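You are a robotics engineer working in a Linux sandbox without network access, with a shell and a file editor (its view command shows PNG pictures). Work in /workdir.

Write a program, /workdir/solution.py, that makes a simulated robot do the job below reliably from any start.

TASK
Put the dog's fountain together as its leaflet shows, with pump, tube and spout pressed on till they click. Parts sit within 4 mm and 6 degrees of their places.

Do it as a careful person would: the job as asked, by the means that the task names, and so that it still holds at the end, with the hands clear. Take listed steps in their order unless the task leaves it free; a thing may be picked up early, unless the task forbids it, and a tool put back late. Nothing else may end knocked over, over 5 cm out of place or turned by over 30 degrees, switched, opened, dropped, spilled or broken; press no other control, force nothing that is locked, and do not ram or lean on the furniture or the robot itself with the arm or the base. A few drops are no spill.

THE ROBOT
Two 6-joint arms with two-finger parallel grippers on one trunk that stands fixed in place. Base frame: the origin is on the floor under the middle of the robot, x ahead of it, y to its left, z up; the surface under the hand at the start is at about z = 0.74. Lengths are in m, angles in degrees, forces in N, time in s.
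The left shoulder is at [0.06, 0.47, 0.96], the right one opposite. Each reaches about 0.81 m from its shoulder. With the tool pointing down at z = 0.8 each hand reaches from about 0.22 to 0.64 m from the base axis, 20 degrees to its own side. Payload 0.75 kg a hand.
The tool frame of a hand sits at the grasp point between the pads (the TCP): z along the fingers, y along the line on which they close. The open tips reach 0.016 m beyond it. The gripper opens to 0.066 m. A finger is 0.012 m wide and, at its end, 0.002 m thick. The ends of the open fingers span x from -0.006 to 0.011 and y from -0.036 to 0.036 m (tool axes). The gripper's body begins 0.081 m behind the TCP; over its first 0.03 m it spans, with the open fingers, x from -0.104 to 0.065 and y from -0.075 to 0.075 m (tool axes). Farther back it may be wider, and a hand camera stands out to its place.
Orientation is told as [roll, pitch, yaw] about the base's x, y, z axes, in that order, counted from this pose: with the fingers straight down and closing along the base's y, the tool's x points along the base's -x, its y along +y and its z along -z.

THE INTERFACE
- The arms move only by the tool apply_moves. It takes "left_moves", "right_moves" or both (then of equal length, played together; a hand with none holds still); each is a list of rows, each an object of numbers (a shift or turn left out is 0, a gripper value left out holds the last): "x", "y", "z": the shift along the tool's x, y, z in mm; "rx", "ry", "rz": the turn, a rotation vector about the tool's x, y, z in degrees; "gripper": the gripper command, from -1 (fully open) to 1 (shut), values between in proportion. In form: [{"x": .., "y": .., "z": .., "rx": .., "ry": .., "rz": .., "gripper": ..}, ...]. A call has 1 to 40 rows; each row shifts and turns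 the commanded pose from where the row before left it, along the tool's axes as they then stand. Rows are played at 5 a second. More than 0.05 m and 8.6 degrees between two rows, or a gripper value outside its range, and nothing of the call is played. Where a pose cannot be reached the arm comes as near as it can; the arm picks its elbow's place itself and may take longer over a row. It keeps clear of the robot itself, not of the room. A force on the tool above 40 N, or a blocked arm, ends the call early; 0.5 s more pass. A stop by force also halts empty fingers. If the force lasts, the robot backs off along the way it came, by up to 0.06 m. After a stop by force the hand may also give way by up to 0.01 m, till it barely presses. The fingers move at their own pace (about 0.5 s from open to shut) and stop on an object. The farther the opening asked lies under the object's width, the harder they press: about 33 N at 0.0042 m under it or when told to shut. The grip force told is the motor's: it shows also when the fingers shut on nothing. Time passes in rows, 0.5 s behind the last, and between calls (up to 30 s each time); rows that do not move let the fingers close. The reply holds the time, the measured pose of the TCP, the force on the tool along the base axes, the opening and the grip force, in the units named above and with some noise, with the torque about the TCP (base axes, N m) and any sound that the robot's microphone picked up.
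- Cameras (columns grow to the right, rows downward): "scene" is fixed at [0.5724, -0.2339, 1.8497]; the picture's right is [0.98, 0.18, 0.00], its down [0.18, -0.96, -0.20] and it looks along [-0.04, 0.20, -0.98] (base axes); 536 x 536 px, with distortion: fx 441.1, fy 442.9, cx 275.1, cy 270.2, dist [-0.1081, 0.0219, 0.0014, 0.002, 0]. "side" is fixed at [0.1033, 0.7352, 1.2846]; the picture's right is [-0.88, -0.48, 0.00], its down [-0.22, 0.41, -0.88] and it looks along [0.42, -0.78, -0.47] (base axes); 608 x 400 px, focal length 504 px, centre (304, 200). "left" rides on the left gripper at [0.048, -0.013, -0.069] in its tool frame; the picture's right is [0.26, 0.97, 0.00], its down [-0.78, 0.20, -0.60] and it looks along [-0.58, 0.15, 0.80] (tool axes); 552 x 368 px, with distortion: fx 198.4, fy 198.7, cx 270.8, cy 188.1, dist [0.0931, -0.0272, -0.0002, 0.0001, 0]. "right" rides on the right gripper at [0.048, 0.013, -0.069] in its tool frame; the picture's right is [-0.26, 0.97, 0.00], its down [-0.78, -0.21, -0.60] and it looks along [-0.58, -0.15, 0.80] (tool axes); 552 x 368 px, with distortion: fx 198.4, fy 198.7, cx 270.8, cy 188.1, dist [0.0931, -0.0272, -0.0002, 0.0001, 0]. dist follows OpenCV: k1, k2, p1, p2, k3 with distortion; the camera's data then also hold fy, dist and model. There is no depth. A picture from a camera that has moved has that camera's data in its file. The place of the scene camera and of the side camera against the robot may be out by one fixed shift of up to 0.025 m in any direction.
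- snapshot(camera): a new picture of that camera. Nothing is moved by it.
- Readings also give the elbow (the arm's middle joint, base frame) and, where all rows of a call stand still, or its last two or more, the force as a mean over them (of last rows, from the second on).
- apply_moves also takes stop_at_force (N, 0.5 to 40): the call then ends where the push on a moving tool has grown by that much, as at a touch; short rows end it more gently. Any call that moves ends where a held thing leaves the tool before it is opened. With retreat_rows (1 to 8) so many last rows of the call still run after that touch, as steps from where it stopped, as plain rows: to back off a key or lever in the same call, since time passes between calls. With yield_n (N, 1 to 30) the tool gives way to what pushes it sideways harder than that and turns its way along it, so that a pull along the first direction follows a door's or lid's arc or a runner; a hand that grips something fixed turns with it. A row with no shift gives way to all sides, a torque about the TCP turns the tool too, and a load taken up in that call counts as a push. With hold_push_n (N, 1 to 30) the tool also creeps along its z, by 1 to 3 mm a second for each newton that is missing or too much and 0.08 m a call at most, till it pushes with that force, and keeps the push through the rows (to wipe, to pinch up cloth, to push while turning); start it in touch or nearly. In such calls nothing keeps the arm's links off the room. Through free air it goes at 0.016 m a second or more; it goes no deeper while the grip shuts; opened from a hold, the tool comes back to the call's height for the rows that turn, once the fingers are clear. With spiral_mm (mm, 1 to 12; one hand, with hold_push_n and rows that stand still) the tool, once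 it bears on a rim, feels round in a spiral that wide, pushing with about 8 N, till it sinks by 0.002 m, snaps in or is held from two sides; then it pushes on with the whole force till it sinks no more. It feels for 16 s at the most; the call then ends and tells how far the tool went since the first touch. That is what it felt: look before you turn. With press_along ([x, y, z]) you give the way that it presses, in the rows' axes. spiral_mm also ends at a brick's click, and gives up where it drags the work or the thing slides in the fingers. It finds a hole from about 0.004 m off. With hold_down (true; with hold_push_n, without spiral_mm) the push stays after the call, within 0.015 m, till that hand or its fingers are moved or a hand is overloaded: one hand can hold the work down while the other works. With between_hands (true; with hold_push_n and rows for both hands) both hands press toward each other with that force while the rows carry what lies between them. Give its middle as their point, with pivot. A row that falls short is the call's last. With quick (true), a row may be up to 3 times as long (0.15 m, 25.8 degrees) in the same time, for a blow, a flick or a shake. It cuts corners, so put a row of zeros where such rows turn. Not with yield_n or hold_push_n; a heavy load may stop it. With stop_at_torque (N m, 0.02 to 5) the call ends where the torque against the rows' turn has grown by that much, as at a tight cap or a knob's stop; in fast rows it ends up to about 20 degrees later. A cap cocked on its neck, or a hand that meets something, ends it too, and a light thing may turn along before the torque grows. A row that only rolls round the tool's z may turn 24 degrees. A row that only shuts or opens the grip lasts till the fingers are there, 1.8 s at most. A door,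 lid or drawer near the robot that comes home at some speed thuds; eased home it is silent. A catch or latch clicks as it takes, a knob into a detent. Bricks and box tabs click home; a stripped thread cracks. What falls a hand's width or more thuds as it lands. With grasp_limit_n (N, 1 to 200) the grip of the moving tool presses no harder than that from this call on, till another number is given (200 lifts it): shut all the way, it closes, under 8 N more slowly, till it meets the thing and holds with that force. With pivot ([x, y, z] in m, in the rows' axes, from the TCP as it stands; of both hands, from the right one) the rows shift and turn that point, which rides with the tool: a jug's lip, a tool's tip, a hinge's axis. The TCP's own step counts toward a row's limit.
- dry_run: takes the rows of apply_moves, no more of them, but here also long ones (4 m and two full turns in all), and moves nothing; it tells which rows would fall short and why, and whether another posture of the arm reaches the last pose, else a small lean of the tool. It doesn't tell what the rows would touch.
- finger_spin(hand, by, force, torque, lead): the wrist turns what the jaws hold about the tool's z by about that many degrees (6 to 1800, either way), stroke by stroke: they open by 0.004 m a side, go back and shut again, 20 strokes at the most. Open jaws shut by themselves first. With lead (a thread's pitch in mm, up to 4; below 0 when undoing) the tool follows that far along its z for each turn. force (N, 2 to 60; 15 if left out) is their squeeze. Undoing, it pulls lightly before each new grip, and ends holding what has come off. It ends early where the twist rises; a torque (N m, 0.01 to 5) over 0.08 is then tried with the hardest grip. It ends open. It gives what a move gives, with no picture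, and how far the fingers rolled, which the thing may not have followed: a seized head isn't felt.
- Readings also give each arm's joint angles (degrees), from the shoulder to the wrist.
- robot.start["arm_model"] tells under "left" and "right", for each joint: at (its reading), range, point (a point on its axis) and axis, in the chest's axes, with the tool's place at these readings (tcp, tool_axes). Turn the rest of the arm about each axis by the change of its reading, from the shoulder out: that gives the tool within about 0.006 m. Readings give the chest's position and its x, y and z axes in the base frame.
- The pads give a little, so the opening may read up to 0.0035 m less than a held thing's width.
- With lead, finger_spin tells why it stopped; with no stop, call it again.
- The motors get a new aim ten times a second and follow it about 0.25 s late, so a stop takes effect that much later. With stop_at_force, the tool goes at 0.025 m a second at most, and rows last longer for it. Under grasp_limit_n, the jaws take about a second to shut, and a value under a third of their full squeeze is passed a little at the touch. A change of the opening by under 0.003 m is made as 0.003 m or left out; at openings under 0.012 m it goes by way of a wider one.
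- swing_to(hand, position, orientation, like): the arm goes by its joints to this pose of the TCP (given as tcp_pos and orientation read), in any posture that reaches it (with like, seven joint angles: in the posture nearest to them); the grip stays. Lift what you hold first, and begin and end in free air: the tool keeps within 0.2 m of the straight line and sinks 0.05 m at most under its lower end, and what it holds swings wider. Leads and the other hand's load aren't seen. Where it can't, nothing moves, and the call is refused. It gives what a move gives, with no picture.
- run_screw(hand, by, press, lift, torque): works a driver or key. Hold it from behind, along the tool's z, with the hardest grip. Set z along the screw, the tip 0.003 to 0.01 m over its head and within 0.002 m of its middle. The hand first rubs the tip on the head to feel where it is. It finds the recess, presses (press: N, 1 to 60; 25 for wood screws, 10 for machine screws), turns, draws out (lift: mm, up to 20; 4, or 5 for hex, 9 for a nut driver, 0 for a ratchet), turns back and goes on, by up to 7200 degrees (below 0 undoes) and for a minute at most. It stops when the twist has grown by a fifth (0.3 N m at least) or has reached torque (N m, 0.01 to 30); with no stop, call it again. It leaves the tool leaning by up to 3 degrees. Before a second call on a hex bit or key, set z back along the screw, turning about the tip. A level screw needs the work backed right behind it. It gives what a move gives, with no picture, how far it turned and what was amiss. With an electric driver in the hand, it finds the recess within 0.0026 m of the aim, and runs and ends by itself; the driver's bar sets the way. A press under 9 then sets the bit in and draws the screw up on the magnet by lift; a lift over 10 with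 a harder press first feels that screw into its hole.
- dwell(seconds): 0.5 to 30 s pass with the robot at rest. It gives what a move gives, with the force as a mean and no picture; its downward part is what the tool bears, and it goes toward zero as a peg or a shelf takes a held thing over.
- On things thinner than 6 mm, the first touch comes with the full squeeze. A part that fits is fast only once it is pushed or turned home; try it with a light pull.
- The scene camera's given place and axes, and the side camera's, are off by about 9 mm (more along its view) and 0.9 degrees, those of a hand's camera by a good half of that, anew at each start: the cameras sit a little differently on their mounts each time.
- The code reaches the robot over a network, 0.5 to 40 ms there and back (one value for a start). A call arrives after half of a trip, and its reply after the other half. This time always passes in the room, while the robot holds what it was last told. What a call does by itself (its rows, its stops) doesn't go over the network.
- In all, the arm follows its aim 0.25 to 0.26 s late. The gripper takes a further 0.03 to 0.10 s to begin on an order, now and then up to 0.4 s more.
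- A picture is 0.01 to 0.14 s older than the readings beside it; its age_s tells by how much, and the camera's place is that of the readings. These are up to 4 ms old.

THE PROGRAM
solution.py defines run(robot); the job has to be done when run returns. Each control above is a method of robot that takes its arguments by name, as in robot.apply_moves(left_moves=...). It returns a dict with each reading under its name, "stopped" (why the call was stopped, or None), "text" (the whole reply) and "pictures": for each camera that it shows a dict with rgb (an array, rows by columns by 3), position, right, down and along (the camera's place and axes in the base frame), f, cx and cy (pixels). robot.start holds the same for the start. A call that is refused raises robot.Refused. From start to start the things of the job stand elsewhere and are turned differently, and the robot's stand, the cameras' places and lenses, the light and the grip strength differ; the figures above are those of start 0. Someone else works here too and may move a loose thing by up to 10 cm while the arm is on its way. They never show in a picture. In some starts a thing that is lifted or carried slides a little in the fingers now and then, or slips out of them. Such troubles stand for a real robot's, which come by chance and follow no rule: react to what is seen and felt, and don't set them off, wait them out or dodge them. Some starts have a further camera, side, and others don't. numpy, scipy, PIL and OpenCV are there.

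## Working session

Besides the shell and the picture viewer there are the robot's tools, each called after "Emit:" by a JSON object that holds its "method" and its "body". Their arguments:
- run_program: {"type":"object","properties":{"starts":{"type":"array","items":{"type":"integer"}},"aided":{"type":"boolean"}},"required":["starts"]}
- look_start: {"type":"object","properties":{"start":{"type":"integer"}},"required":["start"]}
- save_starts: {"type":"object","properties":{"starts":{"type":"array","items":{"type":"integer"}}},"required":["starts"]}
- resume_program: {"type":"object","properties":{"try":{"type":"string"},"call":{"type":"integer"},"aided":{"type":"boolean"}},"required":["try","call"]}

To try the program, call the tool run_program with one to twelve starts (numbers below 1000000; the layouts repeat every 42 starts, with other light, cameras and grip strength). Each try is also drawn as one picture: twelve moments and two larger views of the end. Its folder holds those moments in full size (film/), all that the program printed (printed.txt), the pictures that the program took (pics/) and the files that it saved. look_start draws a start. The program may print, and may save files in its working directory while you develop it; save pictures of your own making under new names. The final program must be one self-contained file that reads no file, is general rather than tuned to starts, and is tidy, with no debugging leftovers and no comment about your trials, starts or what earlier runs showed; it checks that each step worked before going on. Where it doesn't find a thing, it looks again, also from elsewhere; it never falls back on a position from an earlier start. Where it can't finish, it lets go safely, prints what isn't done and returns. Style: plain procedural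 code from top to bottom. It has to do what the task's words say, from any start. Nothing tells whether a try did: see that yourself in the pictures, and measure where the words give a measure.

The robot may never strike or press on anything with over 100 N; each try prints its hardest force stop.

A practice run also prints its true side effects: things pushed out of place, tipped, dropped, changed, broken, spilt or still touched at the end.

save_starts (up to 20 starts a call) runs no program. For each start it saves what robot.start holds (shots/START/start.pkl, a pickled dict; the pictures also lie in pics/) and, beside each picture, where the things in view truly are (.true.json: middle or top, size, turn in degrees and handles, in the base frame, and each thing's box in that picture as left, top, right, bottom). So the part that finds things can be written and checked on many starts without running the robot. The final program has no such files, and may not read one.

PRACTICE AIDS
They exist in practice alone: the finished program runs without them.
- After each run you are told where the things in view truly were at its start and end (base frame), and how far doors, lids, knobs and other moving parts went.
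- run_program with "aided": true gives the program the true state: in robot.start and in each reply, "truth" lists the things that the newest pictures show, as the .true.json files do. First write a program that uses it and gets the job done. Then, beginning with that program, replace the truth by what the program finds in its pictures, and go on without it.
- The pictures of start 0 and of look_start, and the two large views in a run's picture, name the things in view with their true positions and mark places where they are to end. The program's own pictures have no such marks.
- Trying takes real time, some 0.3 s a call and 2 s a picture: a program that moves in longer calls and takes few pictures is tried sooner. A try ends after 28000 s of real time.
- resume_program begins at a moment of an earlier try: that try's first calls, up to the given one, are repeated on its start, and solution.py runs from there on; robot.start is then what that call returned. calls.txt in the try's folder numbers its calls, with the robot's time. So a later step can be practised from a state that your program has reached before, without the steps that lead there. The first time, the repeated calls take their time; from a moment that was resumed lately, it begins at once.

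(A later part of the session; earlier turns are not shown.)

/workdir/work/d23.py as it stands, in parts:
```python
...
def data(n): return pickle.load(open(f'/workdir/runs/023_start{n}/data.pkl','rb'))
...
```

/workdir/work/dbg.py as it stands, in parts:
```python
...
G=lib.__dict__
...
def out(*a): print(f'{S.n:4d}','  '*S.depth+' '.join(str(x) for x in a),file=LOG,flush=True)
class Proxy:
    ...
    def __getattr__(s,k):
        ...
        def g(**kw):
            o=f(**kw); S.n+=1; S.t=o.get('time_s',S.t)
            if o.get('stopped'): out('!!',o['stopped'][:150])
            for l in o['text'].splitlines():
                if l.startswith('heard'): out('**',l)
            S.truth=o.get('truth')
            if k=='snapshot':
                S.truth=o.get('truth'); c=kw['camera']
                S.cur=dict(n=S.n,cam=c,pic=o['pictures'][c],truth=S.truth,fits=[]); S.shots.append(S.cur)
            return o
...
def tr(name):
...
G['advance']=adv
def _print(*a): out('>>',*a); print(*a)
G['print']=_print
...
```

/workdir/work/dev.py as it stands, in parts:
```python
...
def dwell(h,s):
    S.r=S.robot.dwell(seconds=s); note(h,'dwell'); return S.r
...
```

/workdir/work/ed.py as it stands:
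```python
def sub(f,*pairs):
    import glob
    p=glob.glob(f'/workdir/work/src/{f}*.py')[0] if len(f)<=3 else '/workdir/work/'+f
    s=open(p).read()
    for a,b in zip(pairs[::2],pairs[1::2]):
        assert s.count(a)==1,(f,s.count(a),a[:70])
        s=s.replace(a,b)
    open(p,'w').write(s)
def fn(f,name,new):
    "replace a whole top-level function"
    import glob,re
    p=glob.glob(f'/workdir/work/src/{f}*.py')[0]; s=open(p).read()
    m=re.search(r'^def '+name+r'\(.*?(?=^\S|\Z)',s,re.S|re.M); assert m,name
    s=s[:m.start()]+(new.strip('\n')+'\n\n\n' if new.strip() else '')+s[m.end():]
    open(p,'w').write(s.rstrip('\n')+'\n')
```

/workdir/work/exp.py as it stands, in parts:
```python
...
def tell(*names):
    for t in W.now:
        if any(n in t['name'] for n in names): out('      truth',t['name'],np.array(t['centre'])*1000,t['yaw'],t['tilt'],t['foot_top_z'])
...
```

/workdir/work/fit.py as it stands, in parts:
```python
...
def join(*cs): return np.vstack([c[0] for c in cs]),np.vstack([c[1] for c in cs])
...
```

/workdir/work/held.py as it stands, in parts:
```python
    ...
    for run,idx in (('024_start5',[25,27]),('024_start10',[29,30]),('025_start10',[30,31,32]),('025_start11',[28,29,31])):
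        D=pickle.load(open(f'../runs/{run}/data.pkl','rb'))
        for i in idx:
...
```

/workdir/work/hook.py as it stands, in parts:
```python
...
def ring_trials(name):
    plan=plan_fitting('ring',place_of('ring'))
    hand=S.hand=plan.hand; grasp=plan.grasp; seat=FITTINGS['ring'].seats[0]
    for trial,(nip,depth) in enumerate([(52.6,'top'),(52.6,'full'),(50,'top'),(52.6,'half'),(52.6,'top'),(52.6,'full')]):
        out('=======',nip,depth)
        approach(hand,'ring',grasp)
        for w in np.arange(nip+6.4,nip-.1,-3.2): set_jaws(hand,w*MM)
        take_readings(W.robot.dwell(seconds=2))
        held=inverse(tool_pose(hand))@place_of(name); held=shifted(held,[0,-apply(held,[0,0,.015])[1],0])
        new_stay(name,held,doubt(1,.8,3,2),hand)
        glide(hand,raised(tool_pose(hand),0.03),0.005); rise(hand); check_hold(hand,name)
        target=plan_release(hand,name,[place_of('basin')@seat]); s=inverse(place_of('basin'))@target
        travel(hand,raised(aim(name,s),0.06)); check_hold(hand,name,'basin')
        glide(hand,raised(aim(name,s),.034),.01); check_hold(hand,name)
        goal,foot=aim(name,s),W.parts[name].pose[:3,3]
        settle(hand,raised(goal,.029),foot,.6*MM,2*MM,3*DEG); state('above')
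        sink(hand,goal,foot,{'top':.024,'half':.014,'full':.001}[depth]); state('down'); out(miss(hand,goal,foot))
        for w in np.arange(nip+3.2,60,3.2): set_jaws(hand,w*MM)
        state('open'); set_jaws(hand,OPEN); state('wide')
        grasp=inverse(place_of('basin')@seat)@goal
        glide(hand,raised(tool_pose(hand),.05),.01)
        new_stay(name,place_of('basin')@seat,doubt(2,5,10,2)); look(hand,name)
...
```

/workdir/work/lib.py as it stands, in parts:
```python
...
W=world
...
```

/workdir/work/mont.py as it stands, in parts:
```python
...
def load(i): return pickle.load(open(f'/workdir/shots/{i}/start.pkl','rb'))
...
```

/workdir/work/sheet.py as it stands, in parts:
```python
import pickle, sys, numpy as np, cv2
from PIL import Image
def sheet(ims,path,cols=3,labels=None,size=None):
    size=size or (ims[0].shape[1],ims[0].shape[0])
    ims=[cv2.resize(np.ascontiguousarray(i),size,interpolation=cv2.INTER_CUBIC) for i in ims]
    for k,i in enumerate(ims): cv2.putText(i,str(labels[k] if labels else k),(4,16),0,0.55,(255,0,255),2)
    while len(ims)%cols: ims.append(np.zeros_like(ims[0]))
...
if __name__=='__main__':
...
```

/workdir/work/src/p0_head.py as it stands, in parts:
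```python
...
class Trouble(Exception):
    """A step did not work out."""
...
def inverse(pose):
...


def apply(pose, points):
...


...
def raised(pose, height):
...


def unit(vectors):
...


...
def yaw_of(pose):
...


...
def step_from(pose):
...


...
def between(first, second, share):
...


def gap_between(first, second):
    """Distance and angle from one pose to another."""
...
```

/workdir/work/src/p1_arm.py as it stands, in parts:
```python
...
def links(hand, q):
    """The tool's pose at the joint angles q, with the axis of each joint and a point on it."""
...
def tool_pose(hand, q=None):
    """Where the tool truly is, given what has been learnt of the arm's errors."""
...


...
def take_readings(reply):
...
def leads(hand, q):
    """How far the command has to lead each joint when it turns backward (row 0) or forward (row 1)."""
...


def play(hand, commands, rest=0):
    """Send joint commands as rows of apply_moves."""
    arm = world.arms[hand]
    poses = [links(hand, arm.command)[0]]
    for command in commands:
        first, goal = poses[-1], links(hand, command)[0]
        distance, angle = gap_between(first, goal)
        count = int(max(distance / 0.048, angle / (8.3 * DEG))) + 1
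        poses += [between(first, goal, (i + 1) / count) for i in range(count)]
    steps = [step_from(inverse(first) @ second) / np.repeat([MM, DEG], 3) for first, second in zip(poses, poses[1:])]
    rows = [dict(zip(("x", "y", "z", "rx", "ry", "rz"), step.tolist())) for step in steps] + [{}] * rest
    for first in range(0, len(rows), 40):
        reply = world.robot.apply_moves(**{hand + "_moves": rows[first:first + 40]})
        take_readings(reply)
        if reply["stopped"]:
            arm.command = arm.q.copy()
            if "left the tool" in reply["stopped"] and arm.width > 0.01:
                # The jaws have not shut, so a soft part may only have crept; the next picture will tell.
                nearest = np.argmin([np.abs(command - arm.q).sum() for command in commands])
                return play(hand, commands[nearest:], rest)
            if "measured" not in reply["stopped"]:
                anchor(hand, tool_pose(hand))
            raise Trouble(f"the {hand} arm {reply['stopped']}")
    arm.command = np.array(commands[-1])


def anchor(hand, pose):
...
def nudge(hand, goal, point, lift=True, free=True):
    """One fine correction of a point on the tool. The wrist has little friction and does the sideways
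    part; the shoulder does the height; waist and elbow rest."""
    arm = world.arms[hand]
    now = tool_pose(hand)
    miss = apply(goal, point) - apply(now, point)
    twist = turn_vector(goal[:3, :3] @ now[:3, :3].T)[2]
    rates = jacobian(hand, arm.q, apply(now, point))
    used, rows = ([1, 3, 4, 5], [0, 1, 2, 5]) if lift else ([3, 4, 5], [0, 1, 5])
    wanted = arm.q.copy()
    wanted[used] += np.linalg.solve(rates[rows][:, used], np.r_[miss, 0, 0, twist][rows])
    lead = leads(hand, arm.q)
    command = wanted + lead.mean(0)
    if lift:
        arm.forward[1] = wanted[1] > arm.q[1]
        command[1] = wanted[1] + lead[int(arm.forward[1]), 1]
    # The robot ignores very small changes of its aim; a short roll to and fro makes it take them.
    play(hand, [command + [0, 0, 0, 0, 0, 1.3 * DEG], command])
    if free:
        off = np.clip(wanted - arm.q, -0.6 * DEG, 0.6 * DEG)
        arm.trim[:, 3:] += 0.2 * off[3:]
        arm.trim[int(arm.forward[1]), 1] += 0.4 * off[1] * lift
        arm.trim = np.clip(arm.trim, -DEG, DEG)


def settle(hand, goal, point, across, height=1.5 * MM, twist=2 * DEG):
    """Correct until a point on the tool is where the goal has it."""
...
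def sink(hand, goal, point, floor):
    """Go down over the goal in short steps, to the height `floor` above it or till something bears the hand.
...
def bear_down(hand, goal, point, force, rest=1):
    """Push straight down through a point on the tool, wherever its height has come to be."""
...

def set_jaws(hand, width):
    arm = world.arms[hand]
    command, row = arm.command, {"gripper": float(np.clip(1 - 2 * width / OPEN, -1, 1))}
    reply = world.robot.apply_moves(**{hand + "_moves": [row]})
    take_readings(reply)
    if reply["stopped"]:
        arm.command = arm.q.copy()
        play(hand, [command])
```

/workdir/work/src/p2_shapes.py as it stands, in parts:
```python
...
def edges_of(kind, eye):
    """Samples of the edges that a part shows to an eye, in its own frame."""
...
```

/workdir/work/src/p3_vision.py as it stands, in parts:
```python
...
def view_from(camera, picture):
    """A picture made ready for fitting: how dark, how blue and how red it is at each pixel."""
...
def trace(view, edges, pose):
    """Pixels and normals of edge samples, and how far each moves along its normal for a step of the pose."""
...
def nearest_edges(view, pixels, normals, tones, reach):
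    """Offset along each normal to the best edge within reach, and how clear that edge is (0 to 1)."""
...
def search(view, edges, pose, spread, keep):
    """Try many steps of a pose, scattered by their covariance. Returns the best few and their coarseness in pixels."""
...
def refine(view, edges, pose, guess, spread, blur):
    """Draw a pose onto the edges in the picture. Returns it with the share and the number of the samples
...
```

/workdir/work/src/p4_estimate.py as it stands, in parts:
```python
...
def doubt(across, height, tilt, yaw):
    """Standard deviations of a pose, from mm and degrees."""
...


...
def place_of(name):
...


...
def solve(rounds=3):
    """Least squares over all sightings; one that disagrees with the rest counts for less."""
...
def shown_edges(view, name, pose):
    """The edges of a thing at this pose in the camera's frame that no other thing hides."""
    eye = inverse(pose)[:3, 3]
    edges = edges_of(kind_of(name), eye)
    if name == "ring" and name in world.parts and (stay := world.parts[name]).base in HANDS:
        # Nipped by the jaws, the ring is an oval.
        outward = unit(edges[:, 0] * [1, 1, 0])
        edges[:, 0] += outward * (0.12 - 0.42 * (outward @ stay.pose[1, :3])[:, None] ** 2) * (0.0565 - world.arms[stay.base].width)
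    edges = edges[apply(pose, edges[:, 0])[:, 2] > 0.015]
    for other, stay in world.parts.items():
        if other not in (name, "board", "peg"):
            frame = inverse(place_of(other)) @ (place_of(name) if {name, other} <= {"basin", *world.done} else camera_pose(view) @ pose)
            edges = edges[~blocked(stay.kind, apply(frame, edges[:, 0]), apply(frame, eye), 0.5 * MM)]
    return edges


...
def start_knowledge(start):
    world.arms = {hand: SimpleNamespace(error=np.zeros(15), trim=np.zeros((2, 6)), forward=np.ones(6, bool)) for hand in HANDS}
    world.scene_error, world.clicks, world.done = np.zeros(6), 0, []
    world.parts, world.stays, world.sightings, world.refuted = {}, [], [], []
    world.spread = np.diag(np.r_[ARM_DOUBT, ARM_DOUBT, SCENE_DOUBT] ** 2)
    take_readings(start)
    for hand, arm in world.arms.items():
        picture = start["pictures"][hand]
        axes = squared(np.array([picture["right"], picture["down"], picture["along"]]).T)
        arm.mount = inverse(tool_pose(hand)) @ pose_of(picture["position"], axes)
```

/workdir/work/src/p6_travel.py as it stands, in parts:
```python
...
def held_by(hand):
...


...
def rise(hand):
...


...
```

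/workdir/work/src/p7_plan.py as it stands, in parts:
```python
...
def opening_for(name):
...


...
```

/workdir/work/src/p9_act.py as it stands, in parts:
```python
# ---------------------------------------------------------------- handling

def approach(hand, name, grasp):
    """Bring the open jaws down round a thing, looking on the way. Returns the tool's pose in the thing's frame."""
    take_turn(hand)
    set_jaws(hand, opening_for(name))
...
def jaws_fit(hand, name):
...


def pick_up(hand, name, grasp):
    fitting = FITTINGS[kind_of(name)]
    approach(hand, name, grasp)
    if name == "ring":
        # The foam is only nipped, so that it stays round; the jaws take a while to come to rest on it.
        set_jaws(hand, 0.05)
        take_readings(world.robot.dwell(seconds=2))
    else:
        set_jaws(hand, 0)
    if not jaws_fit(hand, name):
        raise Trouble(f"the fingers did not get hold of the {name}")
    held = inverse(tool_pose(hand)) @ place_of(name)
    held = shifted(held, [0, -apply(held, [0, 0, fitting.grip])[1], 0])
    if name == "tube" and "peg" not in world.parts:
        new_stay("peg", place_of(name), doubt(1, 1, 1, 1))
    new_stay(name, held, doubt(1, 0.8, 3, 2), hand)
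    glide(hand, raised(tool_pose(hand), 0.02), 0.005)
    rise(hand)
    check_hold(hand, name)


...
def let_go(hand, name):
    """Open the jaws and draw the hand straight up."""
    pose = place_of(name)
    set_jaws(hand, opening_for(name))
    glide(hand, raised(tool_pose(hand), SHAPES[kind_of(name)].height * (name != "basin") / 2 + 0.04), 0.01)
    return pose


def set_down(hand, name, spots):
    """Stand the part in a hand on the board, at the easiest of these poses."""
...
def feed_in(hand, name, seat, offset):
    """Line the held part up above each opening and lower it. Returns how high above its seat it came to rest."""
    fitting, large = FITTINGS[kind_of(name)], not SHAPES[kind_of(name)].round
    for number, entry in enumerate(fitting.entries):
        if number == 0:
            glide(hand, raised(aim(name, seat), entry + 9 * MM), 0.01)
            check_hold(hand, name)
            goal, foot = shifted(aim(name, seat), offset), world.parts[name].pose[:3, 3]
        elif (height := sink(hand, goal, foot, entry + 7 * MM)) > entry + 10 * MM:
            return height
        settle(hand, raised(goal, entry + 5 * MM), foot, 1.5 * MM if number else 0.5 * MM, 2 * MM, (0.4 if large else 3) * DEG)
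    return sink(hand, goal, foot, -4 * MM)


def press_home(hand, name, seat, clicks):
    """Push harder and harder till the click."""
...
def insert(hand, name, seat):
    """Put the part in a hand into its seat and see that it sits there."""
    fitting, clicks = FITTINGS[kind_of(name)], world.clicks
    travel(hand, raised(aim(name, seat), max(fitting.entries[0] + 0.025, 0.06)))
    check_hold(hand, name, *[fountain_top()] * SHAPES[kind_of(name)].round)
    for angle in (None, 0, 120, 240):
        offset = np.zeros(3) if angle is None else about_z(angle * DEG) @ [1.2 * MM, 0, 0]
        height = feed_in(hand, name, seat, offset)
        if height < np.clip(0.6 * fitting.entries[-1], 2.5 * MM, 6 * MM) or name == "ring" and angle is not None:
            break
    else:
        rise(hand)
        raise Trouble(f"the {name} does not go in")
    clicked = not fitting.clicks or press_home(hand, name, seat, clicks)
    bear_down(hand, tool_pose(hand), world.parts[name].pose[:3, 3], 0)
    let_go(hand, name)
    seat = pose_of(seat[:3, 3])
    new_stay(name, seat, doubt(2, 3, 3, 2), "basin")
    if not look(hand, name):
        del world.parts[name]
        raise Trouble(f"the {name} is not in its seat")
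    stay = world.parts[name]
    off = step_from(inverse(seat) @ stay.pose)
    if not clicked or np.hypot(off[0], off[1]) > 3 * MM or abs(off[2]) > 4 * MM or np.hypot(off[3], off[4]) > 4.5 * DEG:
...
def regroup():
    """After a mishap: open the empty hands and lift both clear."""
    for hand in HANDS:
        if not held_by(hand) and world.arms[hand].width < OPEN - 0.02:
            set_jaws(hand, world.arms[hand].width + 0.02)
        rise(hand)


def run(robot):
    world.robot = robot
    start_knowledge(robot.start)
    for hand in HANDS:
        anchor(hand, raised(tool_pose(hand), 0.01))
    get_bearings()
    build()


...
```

View /workdir/work/a.png

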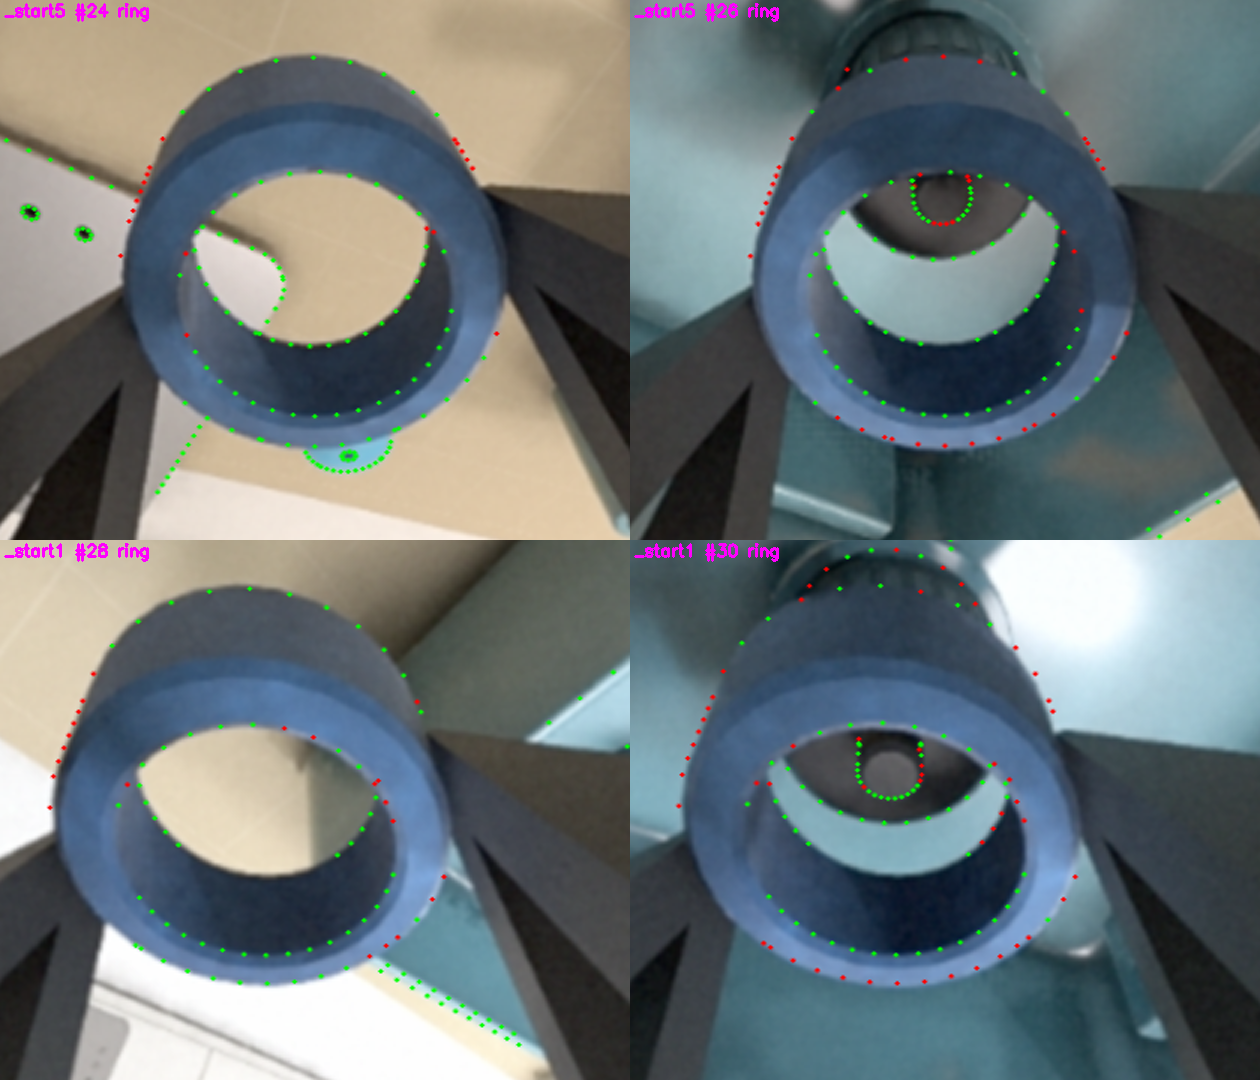

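```bash
cd /workdir/work; cat > t.py <<'E'
from lib import *
for run in sorted(glob.glob('/workdir/runs/02[4589]_*')):
    D=pickle.load(open(run+'/data.pkl','rb')); k=0
    for i,d in enumerate(D):
        if 'w' not in d or d.get('tag')!='ring' or d['w'][d['cam']]>.056: continue
        f=[f for f in d['fits'] if f[0]=='ring']
        if not f or k>0: continue
        k+=1; h=d['cam']
        W.arms={h:SimpleNamespace(q=np.zeros(6),width=d['w'][h],mount=d['mount'],error=np.zeros(15)) for h in HANDS}
        v=view_from(h,d['pic']); pose=f[-1][1]; ydir=(d['mount']@pose)[1,:3]*[1,1,0]; ydir=unit(ydir); xdir=np.cross([0,0,1],ydir)
        res=[]
        for sy in np.arange(.84,1.001,.01):
            for sx in np.arange(.98,1.061,.01):
                M=np.eye(3)+(sy-1)*np.outer(ydir,ydir)+(sx-1)*np.outer(xdir,xdir)
                e=edges_of('ring',np.linalg.solve(M,inverse(pose)[:3,3])); e[:,0]=e[:,0]@M
                p0=inverse(d['eye'])@d['places']['ring']
                fit=refine(v,e,pose,p0,np.diag(doubt(2,.05,3,.01)**2),2)
                px,n,_=trace(v,e,fit.pose); off,cl=nearest_edges(v,px,n,e[:,3],3)
                res.append((np.sum(cl*np.exp(-(off/.8)**2)),sy,sx,apply(inverse(d['mount']@fit.pose),PINCH)*1000))
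        b=max(res,key=lambda r:r[0]); print(run[-11:],i,f"w {d['w'][h]*1000:.1f} score {b[0]:.0f} sy {b[1]:.2f} ({b[1]*57.6:.1f}) sx {b[2]:.2f}",b[3])
E
python3 t.py
```

```text
024_start10 29 w 52.5 score 65 sy 0.91 (52.4) sx 0.98 [ 0.1 -1.7 17. ]
/024_start5 25 w 52.7 score 73 sy 0.94 (54.1) sx 1.01 [-1.7 -1.3 24.4]
025_start10 29 w 50.6 score 56 sy 0.91 (52.4) sx 0.99 [-0.3  0.2 13.2]
/025_start5 30 w 51.4 score 77 sy 0.99 (57.0) sx 1.01 [-31.2 -38.8 150.7]
/028_start1 23 w 49.9 score 53 sy 0.91 (52.4) sx 1.02 [-0.4 -1.  17. ]
028_start11 24 w 50.3 score 63 sy 0.87 (50.1) sx 1.01 [-0.5  0.6 15.1]
028_start12 25 w 50.3 score 66 sy 0.92 (53.0) sx 1.02 [-0.8  0.6 15.7]
/028_start3 19 w 49.3 score 75 sy 0.88 (50.7) sx 1.03 [-0.6 -0.4 24.4]
/028_start5 24 w 50.5 score 69 sy 0.88 (50.7) sx 0.98 [ 0.4  0.1 18.1]
/028_start8 25 w 50.2 score 52 sy 0.89 (51.3) sx 1.02 [-0.8  0.2 16.5]
/029_start1 28 w 51.5 score 59 sy 0.90 (51.8) sx 0.99 [ 0.  -0.5 15. ]
/029_start5 24 w 52.3 score 69 sy 0.91 (52.4) sx 1.00 [-0.4 -0.5 15.5]
```

```bash
cd /workdir/work; mv hook.py hook_ring.py; python3 - <<'E'
from ed import *
sub('p4','''        outward = unit(edges[:, 0] * [1, 1, 0])
        edges[:, 0] += outward * (0.12 - 0.42 * (outward @ stay.pose[1, :3])[:, None] ** 2) * (0.0565 - world.arms[stay.base].width)
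''','''        across = stay.pose[1, :3]
        edges[:, 0] -= np.outer(edges[:, 0] @ across, across) * max(0, 1 - world.arms[stay.base].width / 0.0568)
''',"forward=np.ones(6, bool)) for hand","forward=np.ones(6, bool), adrift=False)\n                  for hand")
fn('p1','play','''
def play(hand, commands, rest=0):
    """Send joint commands as rows of apply_moves."""
    arm = world.arms[hand]
    poses, width = [links(hand, arm.command)[0]], arm.width
    for command in commands:
        first, goal = poses[-1], links(hand, command)[0]
        distance, angle = gap_between(first, goal)
        count = int(max(distance / 0.048, angle / (8.3 * DEG))) + 1
        poses += [between(first, goal, (i + 1) / count) for i in range(count)]
    steps = [step_from(inverse(first) @ second) / np.repeat([MM, DEG], 3) for first, second in zip(poses, poses[1:])]
    rows = [dict(zip(("x", "y", "z", "rx", "ry", "rz"), step.tolist())) for step in steps] + [{}] * rest
    for first in range(0, len(rows), 40):
        reply = world.robot.apply_moves(**{hand + "_moves": rows[first:first + 40]})
        take_readings(reply)
        if reply["stopped"]:
            arm.command, arm.adrift = arm.q.copy(), True
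            if "left the tool" in reply["stopped"] and abs(arm.width - width) < 3 * MM:
                # The jaws have not shut, so the part may only have crept; the next picture will tell.
                nearest = np.argmin([np.abs(command - arm.q).sum() for command in commands])
                return play(hand, commands[nearest:], rest)
            if "measured" not in reply["stopped"]:
                anchor(hand)
            raise Trouble(f"the {hand} arm {reply['stopped']}")
    arm.command = np.array(commands[-1])
''')
fn('p1','anchor','''
def anchor(hand):
    """Swing to where the arm is, in free air; its command, which a stop sets adrift, is then known exactly."""
    arm = world.arms[hand]
    command = arm.q + leads(hand, arm.q).mean(0)
    pose = links(hand, command)[0]
    axes = pose[:3, :3] @ POINTING_DOWN
    angles = np.array([np.arctan2(axes[2, 1], axes[2, 2]), -np.arcsin(axes[2, 0]), yaw_of(axes)]) / DEG
    take_readings(world.robot.swing_to(hand=hand, position=pose[:3, 3].tolist(), orientation=angles.tolist(),
                                       like=list(arm.angles)))
    arm.command, arm.adrift = command, False
''')
fn('p1','set_jaws','''
def set_jaws(hand, width):
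    arm = world.arms[hand]
    q, command, row = arm.q, arm.command, {"gripper": float(np.clip(1 - 2 * width / OPEN, -1, 1))}
    reply = world.robot.apply_moves(**{hand + "_moves": [row]})
    take_readings(reply)
    if reply["stopped"]:
        arm.command, arm.adrift = q, True
        play(hand, [command])
''')
sub('p1','''        arm.trim[:, 3:] += 0.2 * off[3:]
''','''        arm.trim += off * [0.5, 0, 0.5, 0.2, 0.2, 0.2]
''')
sub('p6','''    rise(hand)
    first, last''','''    rise(hand)
    if world.arms[hand].adrift:
        anchor(hand)
    first, last''')
sub('p9','''        anchor(hand, raised(tool_pose(hand), 0.01))''','''        anchor(hand)''',
'''        # The foam is only nipped, so that it stays round; the jaws take a while to come to rest on it.
        set_jaws(hand, 0.05)
''','''        # The foam is only nipped, step by step; the jaws take a while to come to rest on it.
        for width in NIPS:
            set_jaws(hand, width)
''','''    pose = place_of(name)
    set_jaws(hand, opening_for(name))
''','''    pose = place_of(name)
    if name == "ring":
        for width in NIPS[1::-1]:
            set_jaws(hand, width)
        take_readings(world.robot.dwell(seconds=0.5))
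    set_jaws(hand, opening_for(name))
''','''    return sink(hand, goal, foot, -4 * MM)


def press''','''    if name == "ring":
        # The nipped ring is too narrow for the pump; let go at its mouth, it rounds out and slides down.
        sink(hand, goal, foot, entry - 1.5 * MM)
        settle(hand, raised(goal, entry - MM), foot, MM, 2.5 * MM, 5 * DEG)
        return 0
    return sink(hand, goal, foot, -4 * MM)


def press''',''' or name == "ring" and angle is not None:''',':','''    bear_down(hand, tool_pose(hand), world.parts[name].pose[:3, 3], 0)
    let_go''','''    if name != "ring":
        bear_down(hand, tool_pose(hand), world.parts[name].pose[:3, 3], 0)
    let_go''','''# ---------------------------------------------------------------- handling
''','''# ---------------------------------------------------------------- handling

NIPS = np.array([59, 55.8, 52.6]) * MM                # the steps by which the jaws close on the foam ring

''','''    """After a mishap: open the empty hands and lift both clear."""
    for hand in HANDS:
''','''    """After a mishap: open the empty hands and lift both clear."""
    for hand in HANDS:
        if (name := held_by(hand)) and not jaws_fit(hand, name):
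            del world.parts[name]
''')
sub('dbg.py','''def _print(*a)''','''_tk=G['take_readings']
def _print(*a)''',"""            if o.get('stopped'): out('!!',o['stopped'][:150])""","""            if o.get('stopped'):
                S.truth=o.get('truth'); out('!!',o['stopped'][:70],'w',o.get('left_gripper_width'),o.get('right_gripper_width'),f't={S.t}',*[tr(n) for n,s in W.parts.items() if s.base in HANDS])""")
E
cat > brief.py <<'E'
# brief.py RUN [lines] : one-line-per-event digest of the logs
import sys,glob,re
for f in sorted(glob.glob(f'/workdir/runs/{sys.argv[1]}*/log.txt'),key=lambda s:int(s.split('start')[1].split('/')[0])):
    L=open(f).read().splitlines(); ev=[]; cur=''
    for l in L:
        if re.search(r'>>|MISSING|settle False|\*\* heard: (?!snap)|Error|Traceback',l) or '!!' in l and 'row 1 ' not in l: ev.append(re.sub(r'\s+',' ',l)[:170])
    seq=' '.join((re.search(r'(shift_basin|set_down|insert) (l|r)\w+ (\w+)?',l) or [0,'','',''])[1][:2]+':'+(re.search(r'(shift_basin|set_down|insert) (l|r)\w+ (\w+)?',l)[3] or '')[:3] for l in L if re.search(r'(shift_basin|set_down|insert) (l|r)',l))
    print('==',f.split('/')[3],L[-1].strip(),'|',seq.replace('in:',''))
    for e in ev[:int(sys.argv[2]) if len(sys.argv)>2 else 8]: print('   ',e)
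E
```

```text
(no output)
```

Emit:
{"method": "run_program", "body": {"starts": [1,3,5,8,11,2], "aided": true}}

```text
start 1: the program ran to its end; ended at 558 s after 464 calls; force stops 0; side effects: none; picture: runs/030_start1/film.png
truly, at the start (base frame, m): fountain basin middle [0.551, 0.023, 0.787], turned -94.0 degrees; foam ring middle [0.535, -0.191, 0.761], turned 159.0 degrees; filter tray middle [0.555, 0.233, 0.762], turned -13.0 degrees; carbon filter middle [0.394, 0.32, 0.757], turned -143.0 degrees; carbon filter middle [0.393, 0.208, 0.757], turned 16.0 degrees; drinking plate middle [0.579, -0.374, 0.762], turned -62.0 degrees; water pump middle [0.376, 0.106, 0.77], turned -132.0 degrees; riser tube middle [0.38, -0.108, 0.788], turned -91.0 degrees; spout cap middle [0.357, -0.296, 0.763], turned 141.0 degrees; beige work board middle [0.481, -0.024, 0.749], turned -91.0 degrees
truly, at the end (base frame, m): fountain basin middle [0.368, 0.042, 0.787], turned -47.0 degrees; foam ring middle [0.368, 0.043, 0.772], turned 165.0 degrees; filter tray middle [0.368, 0.041, 0.808], turned -46.0 degrees; carbon filter middle [0.33, 0.081, 0.807], turned 170.0 degrees; carbon filter middle [0.408, 0.0, 0.807], turned 61.0 degrees; drinking plate middle [0.369, 0.043, 0.83], turned -47.0 degrees; water pump middle [0.368, 0.042, 0.776], turned -56.0 degrees; riser tube middle [0.368, 0.042, 0.824], turned -30.0 degrees; spout cap middle [0.368, 0.042, 0.864], turned 165.0 degrees; folded blue shorts middle [0.462, 0.745, 0.764], turned -89.0 degrees; folded grey shorts middle [0.454, 0.742, 0.748], turned -91.0 degrees
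The fountain is put together.

start 3: the program ran to its end; ended at 468 s after 313 calls; force stops 0; side effects: none; picture: runs/030_start3/film.png
truly, at the start (base frame, m): fountain basin middle [0.471, 0.09, 0.787], turned -176.0 degrees; foam ring middle [0.358, -0.219, 0.761], turned 164.0 degrees; filter tray middle [0.586, 0.273, 0.762], turned -175.0 degrees; carbon filter middle [0.413, 0.405, 0.757], turned -120.0 degrees; carbon filter middle [0.336, 0.241, 0.757], turned -88.0 degrees; drinking plate middle [0.566, -0.172, 0.762], turned 143.0 degrees; water pump middle [0.502, 0.396, 0.77], turned -150.0 degrees; riser tube middle [0.368, -0.012, 0.788], turned -89.0 degrees; spout cap middle [0.313, -0.097, 0.763], turned 52.0 degrees; beige work board middle [0.466, 0.075, 0.749], turned -89.0 degrees; folded blue shorts middle [0.462, 0.745, 0.764], turned -89.0 degrees; folded grey shorts middle [0.454, 0.742, 0.748], turned -91.0 degrees
truly, at the end (base frame, m): fountain basin middle [0.469, 0.092, 0.787], turned -176.0 degrees; foam ring middle [0.48, 0.075, 0.785], turned -123.0 degrees; filter tray middle [0.586, 0.273, 0.762], turned -175.0 degrees; carbon filter middle [0.414, 0.405, 0.757], turned -120.0 degrees; carbon filter middle [0.336, 0.241, 0.757], turned -88.0 degrees; drinking plate middle [0.566, -0.172, 0.762], turned 143.0 degrees; water pump middle [0.469, 0.092, 0.776], turned 175.0 degrees; riser tube middle [0.368, -0.012, 0.788], turned -89.0 degrees; spout cap middle [0.313, -0.097, 0.763], turned 52.0 degrees; folded blue shorts middle [0.462, 0.745, 0.764], turned -89.0 degrees; folded grey shorts middle [0.454, 0.742, 0.748], turned -91.0 degrees
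While fitting the ring: the ring has slipped out of the fingers.
While fitting the ring: the ring does not sit right.
While fitting the ring: the left arm stopped in row 5 (left hand): the held thing left the tool; the commanded pose is now the measured one.
While fitting the ring: the ring does not sit right.
While fitting the ring: the ring is not in its seat.
While fitting the ring: the ring is not in sight.
Not fitted: ring, tube, tray, first filter, second filter, plate, cap.

start 5: the program ran to its end; ended at 588 s after 503 calls; force stops 0; side effects: none; picture: runs/030_start5/film.png
truly, at the start (base frame, m): fountain basin middle [0.533, 0.062, 0.787], turned 10.0 degrees; foam ring middle [0.365, -0.211, 0.761], turned 69.0 degrees; filter tray middle [0.549, 0.272, 0.762], turned -155.0 degrees; carbon filter middle [0.348, 0.305, 0.757], turned -112.0 degrees; carbon filter middle [0.34, 0.163, 0.757], turned -122.0 degrees; drinking plate middle [0.547, -0.248, 0.762], turned 177.0 degrees; water pump middle [0.329, 0.401, 0.77], turned -76.0 degrees; riser tube middle [0.331, -0.092, 0.788], turned -89.0 degrees; spout cap middle [0.521, -0.105, 0.763], turned 155.0 degrees; beige work board middle [0.43, -0.005, 0.749], turned -89.0 degrees
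truly, at the end (base frame, m): fountain basin middle [0.351, 0.03, 0.787], turned 13.0 degrees; foam ring middle [0.351, 0.03, 0.772], turned 81.0 degrees; filter tray middle [0.351, 0.029, 0.808], turned -168.0 degrees; carbon filter middle [0.296, 0.017, 0.807], turned -116.0 degrees; carbon filter middle [0.406, 0.04, 0.807], turned -101.0 degrees; drinking plate middle [0.352, 0.031, 0.83], turned -167.0 degrees; water pump middle [0.351, 0.03, 0.776], turned -126.0 degrees; riser tube middle [0.351, 0.03, 0.824], turned -95.0 degrees; spout cap middle [0.351, 0.03, 0.864], turned -104.0 degrees; folded blue shorts middle [0.412, 0.745, 0.764], turned -89.0 degrees; folded grey shorts middle [0.404, 0.742, 0.748], turned -91.0 degrees
While fitting the cap: the cap is not where it was.
The fountain is put together.

start 8: the program ran to its end; ended at 177 s after 122 calls; force stops 0; side effects: fountain foam is still touched; picture: runs/030_start8/film.png
truly, at the start (base frame, m): fountain basin middle [0.554, -0.013, 0.787], turned -10.0 degrees; foam ring middle [0.378, 0.075, 0.761], turned 28.0 degrees; filter tray middle [0.574, 0.325, 0.762], turned 76.0 degrees; carbon filter middle [0.357, 0.346, 0.757], turned -128.0 degrees; carbon filter middle [0.435, 0.195, 0.757], turned 71.0 degrees; drinking plate middle [0.531, -0.323, 0.762], turned 89.0 degrees; water pump middle [0.43, 0.342, 0.77], turned 1.0 degrees; riser tube middle [0.377, -0.097, 0.788], turned -89.0 degrees; spout cap middle [0.39, -0.168, 0.763], turned 136.0 degrees; beige work board middle [0.476, -0.01, 0.749], turned -89.0 degrees
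truly, at the end (base frame, m): fountain basin middle [0.513, 0.062, 0.787], turned -10.0 degrees; foam ring middle [0.279, 0.564, 0.967], turned 102.0 degrees; filter tray middle [0.574, 0.325, 0.762], turned 76.0 degrees; carbon filter middle [0.357, 0.346, 0.757], turned -128.0 degrees; carbon filter middle [0.435, 0.195, 0.757], turned 71.0 degrees; drinking plate middle [0.531, -0.323, 0.762], turned 89.0 degrees; water pump middle [0.513, 0.062, 0.776], turned 3.0 degrees; riser tube middle [0.377, -0.097, 0.788], turned -89.0 degrees; spout cap middle [0.39, -0.168, 0.763], turned 136.0 degrees; folded blue shorts middle [0.412, 0.745, 0.764], turned -89.0 degrees; folded grey shorts middle [0.404, 0.742, 0.748], turned -91.0 degrees
truly, parts that move: laundry light switch turns from -7 (shut) to 7 (open) degrees: 7 at the start, 7 to 7 on the way, 7 at the end
While fitting the ring: no release.
While fitting the ring: no release.
While fitting the ring: no release.
While fitting the ring: no release.
While fitting the ring: no release.
While fitting the ring: no release.
While fitting the ring: no release.
Not fitted: ring, tube, tray, first filter, second filter, plate, cap.

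start 11: the program ran to its end; ended at 487 s after 404 calls; force stops 0; side effects: none; picture: runs/030_start11/film.png
truly, at the start (base frame, m): fountain basin middle [0.501, 0.025, 0.787], turned -14.0 degrees; foam ring middle [0.295, 0.035, 0.761], turned -114.0 degrees; filter tray middle [0.499, 0.282, 0.762], turned -173.0 degrees; carbon filter middle [0.34, 0.408, 0.757], turned -171.0 degrees; carbon filter middle [0.298, 0.286, 0.757], turned 13.0 degrees; drinking plate middle [0.518, -0.243, 0.762], turned -15.0 degrees; water pump middle [0.342, 0.143, 0.77], turned 150.0 degrees; riser tube middle [0.322, -0.048, 0.788], turned -91.0 degrees; spout cap middle [0.327, -0.211, 0.763], turned 20.0 degrees; beige work board middle [0.423, 0.036, 0.749], turned -91.0 degrees
truly, at the end (base frame, m): fountain basin middle [0.346, 0.066, 0.787], turned -4.0 degrees; foam ring middle [0.346, 0.066, 0.772], turned -87.0 degrees; filter tray middle [0.346, 0.065, 0.808], turned 174.0 degrees; carbon filter middle [0.29, 0.07, 0.807], turned 145.0 degrees; carbon filter middle [0.402, 0.06, 0.807], turned 10.0 degrees; drinking plate middle [0.347, 0.067, 0.83], turned -4.0 degrees; water pump middle [0.346, 0.066, 0.776], turned 158.0 degrees; riser tube middle [0.346, 0.066, 0.824], turned -57.0 degrees; spout cap middle [0.346, 0.066, 0.864], turned 35.0 degrees; folded blue shorts middle [0.412, 0.745, 0.764], turned -89.0 degrees; folded grey shorts middle [0.404, 0.742, 0.748], turned -91.0 degrees
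The fountain is put together.

start 2: the program ran to its end; ended at 585 s after 492 calls; force stops 0; side effects: none; picture: runs/030_start2/film.png
truly, at the start (base frame, m): fountain basin middle [0.637, -0.204, 0.787], turned 109.0 degrees; foam ring middle [0.373, -0.387, 0.761], turned 24.0 degrees; filter tray middle [0.642, 0.173, 0.762], turned 29.0 degrees; carbon filter middle [0.545, 0.002, 0.757], turned -64.0 degrees; carbon filter middle [0.464, 0.141, 0.757], turned 141.0 degrees; drinking plate middle [0.611, -0.484, 0.762], turned 99.0 degrees; water pump middle [0.427, -0.033, 0.77], turned 149.0 degrees; riser tube middle [0.428, -0.231, 0.788], turned -95.0 degrees; spout cap middle [0.367, -0.21, 0.763], turned -107.0 degrees; beige work board middle [0.535, -0.155, 0.749], turned -95.0 degrees
truly, at the end (base frame, m): fountain basin middle [0.584, -0.217, 0.787], turned 107.0 degrees; foam ring middle [0.584, -0.217, 0.772], turned 22.0 degrees; filter tray middle [0.586, -0.217, 0.808], turned -73.0 degrees; carbon filter middle [0.57, -0.163, 0.807], turned -36.0 degrees; carbon filter middle [0.603, -0.27, 0.807], turned 137.0 degrees; drinking plate middle [0.586, -0.217, 0.83], turned 107.0 degrees; water pump middle [0.584, -0.217, 0.776], turned 128.0 degrees; riser tube middle [0.584, -0.217, 0.824], turned -88.0 degrees; spout cap middle [0.584, -0.217, 0.864], turned -127.0 degrees; folded blue shorts middle [0.512, 0.595, 0.764], turned -89.0 degrees; folded grey shorts middle [0.504, 0.592, 0.748], turned -91.0 degrees
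The fountain is put together.
```

```bash
cd /workdir/work; python3 brief.py 030 5; for s in 3 8; do echo "=== $s"; awk '/advance ring/{f=1} f{print}' ../runs/030_start$s/log.txt | head -$((s==3?48:14)) | cut -c1-170; done
```

```text
== 030_start1 464 end t=558 real=912 cpu=42 | sh: sh: pum rin tub sh: tra fir sec pla cap
     46 look #12 l MISSING basi:0.73/66/35[ 37.2 -14.3 0. ] basi:0.73/66/43[ 37.2 -14.3 0. ] tr T[477. -17. 787.] t0
     365 settle False [ 0.3 -0.6 -1.5] yaw -0.0 ang 0.3
     464 >> The fountain is put together.
== 030_start2 492 end t=585 real=949 cpu=50 | sh: pum rin tub se:tra tra se:fir fir se:sec sec pla cap
     87 settle False [1. 0.2 0.3] yaw 0.2 ang 0.5
     492 >> The fountain is put together.
== 030_start3 313 end t=468 real=772 cpu=95 | pum se:rin rin rin rin
     82 look #19 r MISSING pl ba ca tr | in[ 2.5 2.1 16.5] t3.5 T[ 363. -214. 761.] t0
     82 >> While fitting the ring: the ring has slipped out of the fingers.
     172 >> While fitting the ring: the ring does not sit right.
     193 !! stopped in row 5 (left hand): the held thing left the tool; the comman w 0.0517 0.066 t=256.2 T[1.1 1.9] z35 t15
     193 >> While fitting the ring: the left arm stopped in row 5 (left hand): the held thing left the tool; the commanded pose is now the measured one.
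== 030_start5 503 end t=588 real=955 cpu=43 | sh: pum rin tub tra fir sec pla cap
     211 settle False [ 0.2 -0.8 -1.3] yaw -0.1 ang 1.2
     302 settle False [ 1. 0.3 -0.7] yaw 0.1 ang 0.7
     345 settle False [ 0.4 0.2 -1. ] yaw -0.0 ang 0.4
     453 look #72 r MISSING 
     453 >> While fitting the cap: the cap is not where it was.
== 030_start8 122 end t=177 real=328 cpu=27 | sh: pum
     113 >> While fitting the ring: no release.
     116 >> While fitting the ring: no release.
     118 >> While fitting the ring: no release.
     119 >> While fitting the ring: no release.
     120 >> While fitting the ring: no release.
== 030_start11 404 end t=487 real=833 cpu=40 | sh: pum rin tub sh: tra fir sec pla cap
     404 >> The fountain is put together.
=== 3
  63 advance ring t=100 cpu=15
  63   pick_up right ring lean -0 at [ 359.3 -211.4  750.1]
  67     look #17 r ok  ring:0.82/82/1[ 0.  -0.1  0.3] pl ba ca T[ 358. -219.  761.] t0
  69     look #18 r ok  ring:0.88/90/1[ 0.  -0.   0.5] pl T[ 358. -219.  761.] t0
  75     !! stopped in row 1 (right hand): the held thing left the tool; the comma w 0.0578 0.0555 t=116.0
  77     !! stopped in row 1 (right hand): the held thing left the tool; the comma w 0.0578 0.0505 t=117.6
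  82     look #19 r MISSING  pl ba ca tr | in[ 2.5  2.1 16.5] t3.5 T[ 363. -214.  761.] t0
  82 >> While fitting the ring: the ring has slipped out of the fingers.
  85 find ring scene 0.90 [ 365.6 -208.1  750. ] t0 T[ 363. -214.  761.] t0
  87 look #21 r ok  pl ring:0.82/82/1[-0.1 -0.   0.4] ba ca T[ 363. -214.  761.] t0
  87 advance ring t=132 cpu=20
  87   pick_up right ring lean -0 at [ 365.5 -206.8  750. ]
  91     look #22 r ok  pl ring:0.83/84/1[ 0.2 -0.1 -0.3] ba ca T[ 363. -214.  761.] t0
  93     look #23 r ok  ring:0.84/87/0[-0.1 -0.1  0.6] pl T[ 363. -214.  761.] t0
 100     !! stopped in row 1 (right hand): the held thing left the tool; the comma w 0.0578 0.0555 t=146.4
 102     !! stopped in row 1 (right hand): the held thing left the tool; the comma w 0.0578 0.0535 t=148.6
 107     look #24 r ok  ring:0.83/79/8[ 0.5  0.3 -0.4] pl ba ca tr | in[ 1.   0.6 18.8] t4.8 T[ 374. -205.  878.] t3
 107   pick_up w=51.7
 107   set_down right ring [ 378. -120.  750.]
 111     look #25 r ok  ring:0.85/81/1[ 0.2  0.3 -0.4] pl ca | in[ 0.8  0.6 18.9] t0.3 T[ 377. -127.  781.] t2
 116     sink [ 0.5  0.4 -2.6] F[-2.6 -3.3  4. ]
 123     look #26 r ok  pl ring:0.83/84/1[-0.2 -0.2  0.9] ba ca pu T[ 378. -127.  761.] t0
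 126 advance ring t=177 cpu=25
 126   pick_up left ring lean 25 at [ 378.9 -119.5  750. ]
 130     look #28 l ok  ring:0.86/84/3[-0.5  0.6  1.3] pl T[ 378. -127.  761.] t0
 136     look #29 l ok  ring:0.87/82/4[-0.5  0.8  1.4] pl T[ 378. -127.  761.] t0
 142     !! stopped in row 1 (left hand): the held thing left the tool; the comman w 0.0558 0.066 t=196.7
 144     !! stopped in row 1 (left hand): the held thing left the tool; the comman w 0.0535 0.066 t=198.7
 149     look #30 l ok  ring:0.74/51/8[-0.1  0.2  0.8] pl | in[-0.2 -0.4 18.3] t6.1 T[ 380. -138.  891.] t5
 149   pick_up w=51.7
 149   insert left ring d=0.552
 153     look #31 l ok  basi:0.71/71/1[ 0.1  0.1 -0.8] ring:0.64/46/1[-0.2 -0.2  0.6] tr pl | in[-0.  -0.3 18. ] t0.5 T[ 4.  -0.3] z69 t2 T[471.  90. 787.] t0
 155     look #32 l ok  ba ring:0.62/44/0[-0.2 -0.1  0.5] pu tr | in[ 0.  -0.3 17.9] t0.4 T[ 4.  -0.3] z43 t2
 162     settle True [-0.4  0.3  0.2] yaw 0.1 ang 0.7
 166     settle True [ 0.6 -0.4  0.2] yaw 0.2 ang 0.4
 172     look #33 l ok  ba ring:0.74/59/36[-3.6 -0.5  4.3] ring:0.76/58/19[-1.7 -0.5  3.7] tr pl pu | off[ 3.1 -0.1 21.8] t17.1 T[2.1 0.9] z13 t16
 172 >> While fitting the ring: the ring does not sit right.
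 175 advance ring t=234 cpu=27
 175   pick_up left ring lean -0 at [471.8  99.5 772. ]
 179     look #35 l ok  ba ring:0.78/61/1[-0.5  0.2  1. ] tr pl pu T[2.1 0.9] z13 t16
 181     look #36 l ok  ba ring:0.76/61/2[-0.6  0.5  1.2] tr pu pl T[2.1 0.9] z13 t16
 193     !! stopped in row 5 (left hand): the held thing left the tool; the comman w 0.0517 0.066 t=256.2  T[1.1 1.9] z35 t15
 193 >> While fitting the ring: the left arm stopped in row 5 (left hand): the held thing left the tool; the commanded pose is now the measured one.
 197 advance ring t=262 cpu=29
 197   insert left ring d=0.552
 200     look #38 l ok  basi:0.88/80/11[-1.4  1.8 -0.9] ring:0.71/65/3[-0.6  0.4  1.5] tr pl pu | in[-0.3  0.5 13.6] t1.1 T[-1.9  1.1] z71 t2 T[469.  92. 787.] t0
 202     look #39 l ok  ba ring:0.74/67/1[-0.4  0.3  1.2] pu pl | in[-0.3  0.5 13.3] t0.1 T[-1.9  1.1] z46 t2
 206     settle True [-0.1  0.1  0.8] yaw 0.0 ang 0.2
=== 8
  95 advance ring t=149 cpu=24
  95   pick_up left ring lean 15 at [375.6  86.6 750. ]
  99     look #24 l ok  ba ring:0.82/83/1[ 0.1  0.2 -0.1] tr se pl pu T[372.  77. 761.] t0
 101     look #25 l ok  ba ring:0.78/77/1[-0.1  0.2  0.5] tr se pl T[372.  77. 761.] t0
 108     !! stopped in row 1 (left hand): the held thing left the tool; the comman w 0.053 0.0659 t=164.0
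 113     look #26 l ok  ring:0.77/48/10[-0.7  0.4  0.8] ba tr se ca tu | in[ 0.6 -1.  18.1] t16.0 T[377.  66. 878.] t18
 113   pick_up w=51.8
 113 >> While fitting the ring: no release.
 116 advance ring t=175 cpu=26
 116 >> While fitting the ring: no release.
 118 advance ring t=177 cpu=26
 118 >> While fitting the ring: no release.
 119 advance ring t=177 cpu=26
 119 >> While fitting the ring: no release.
```

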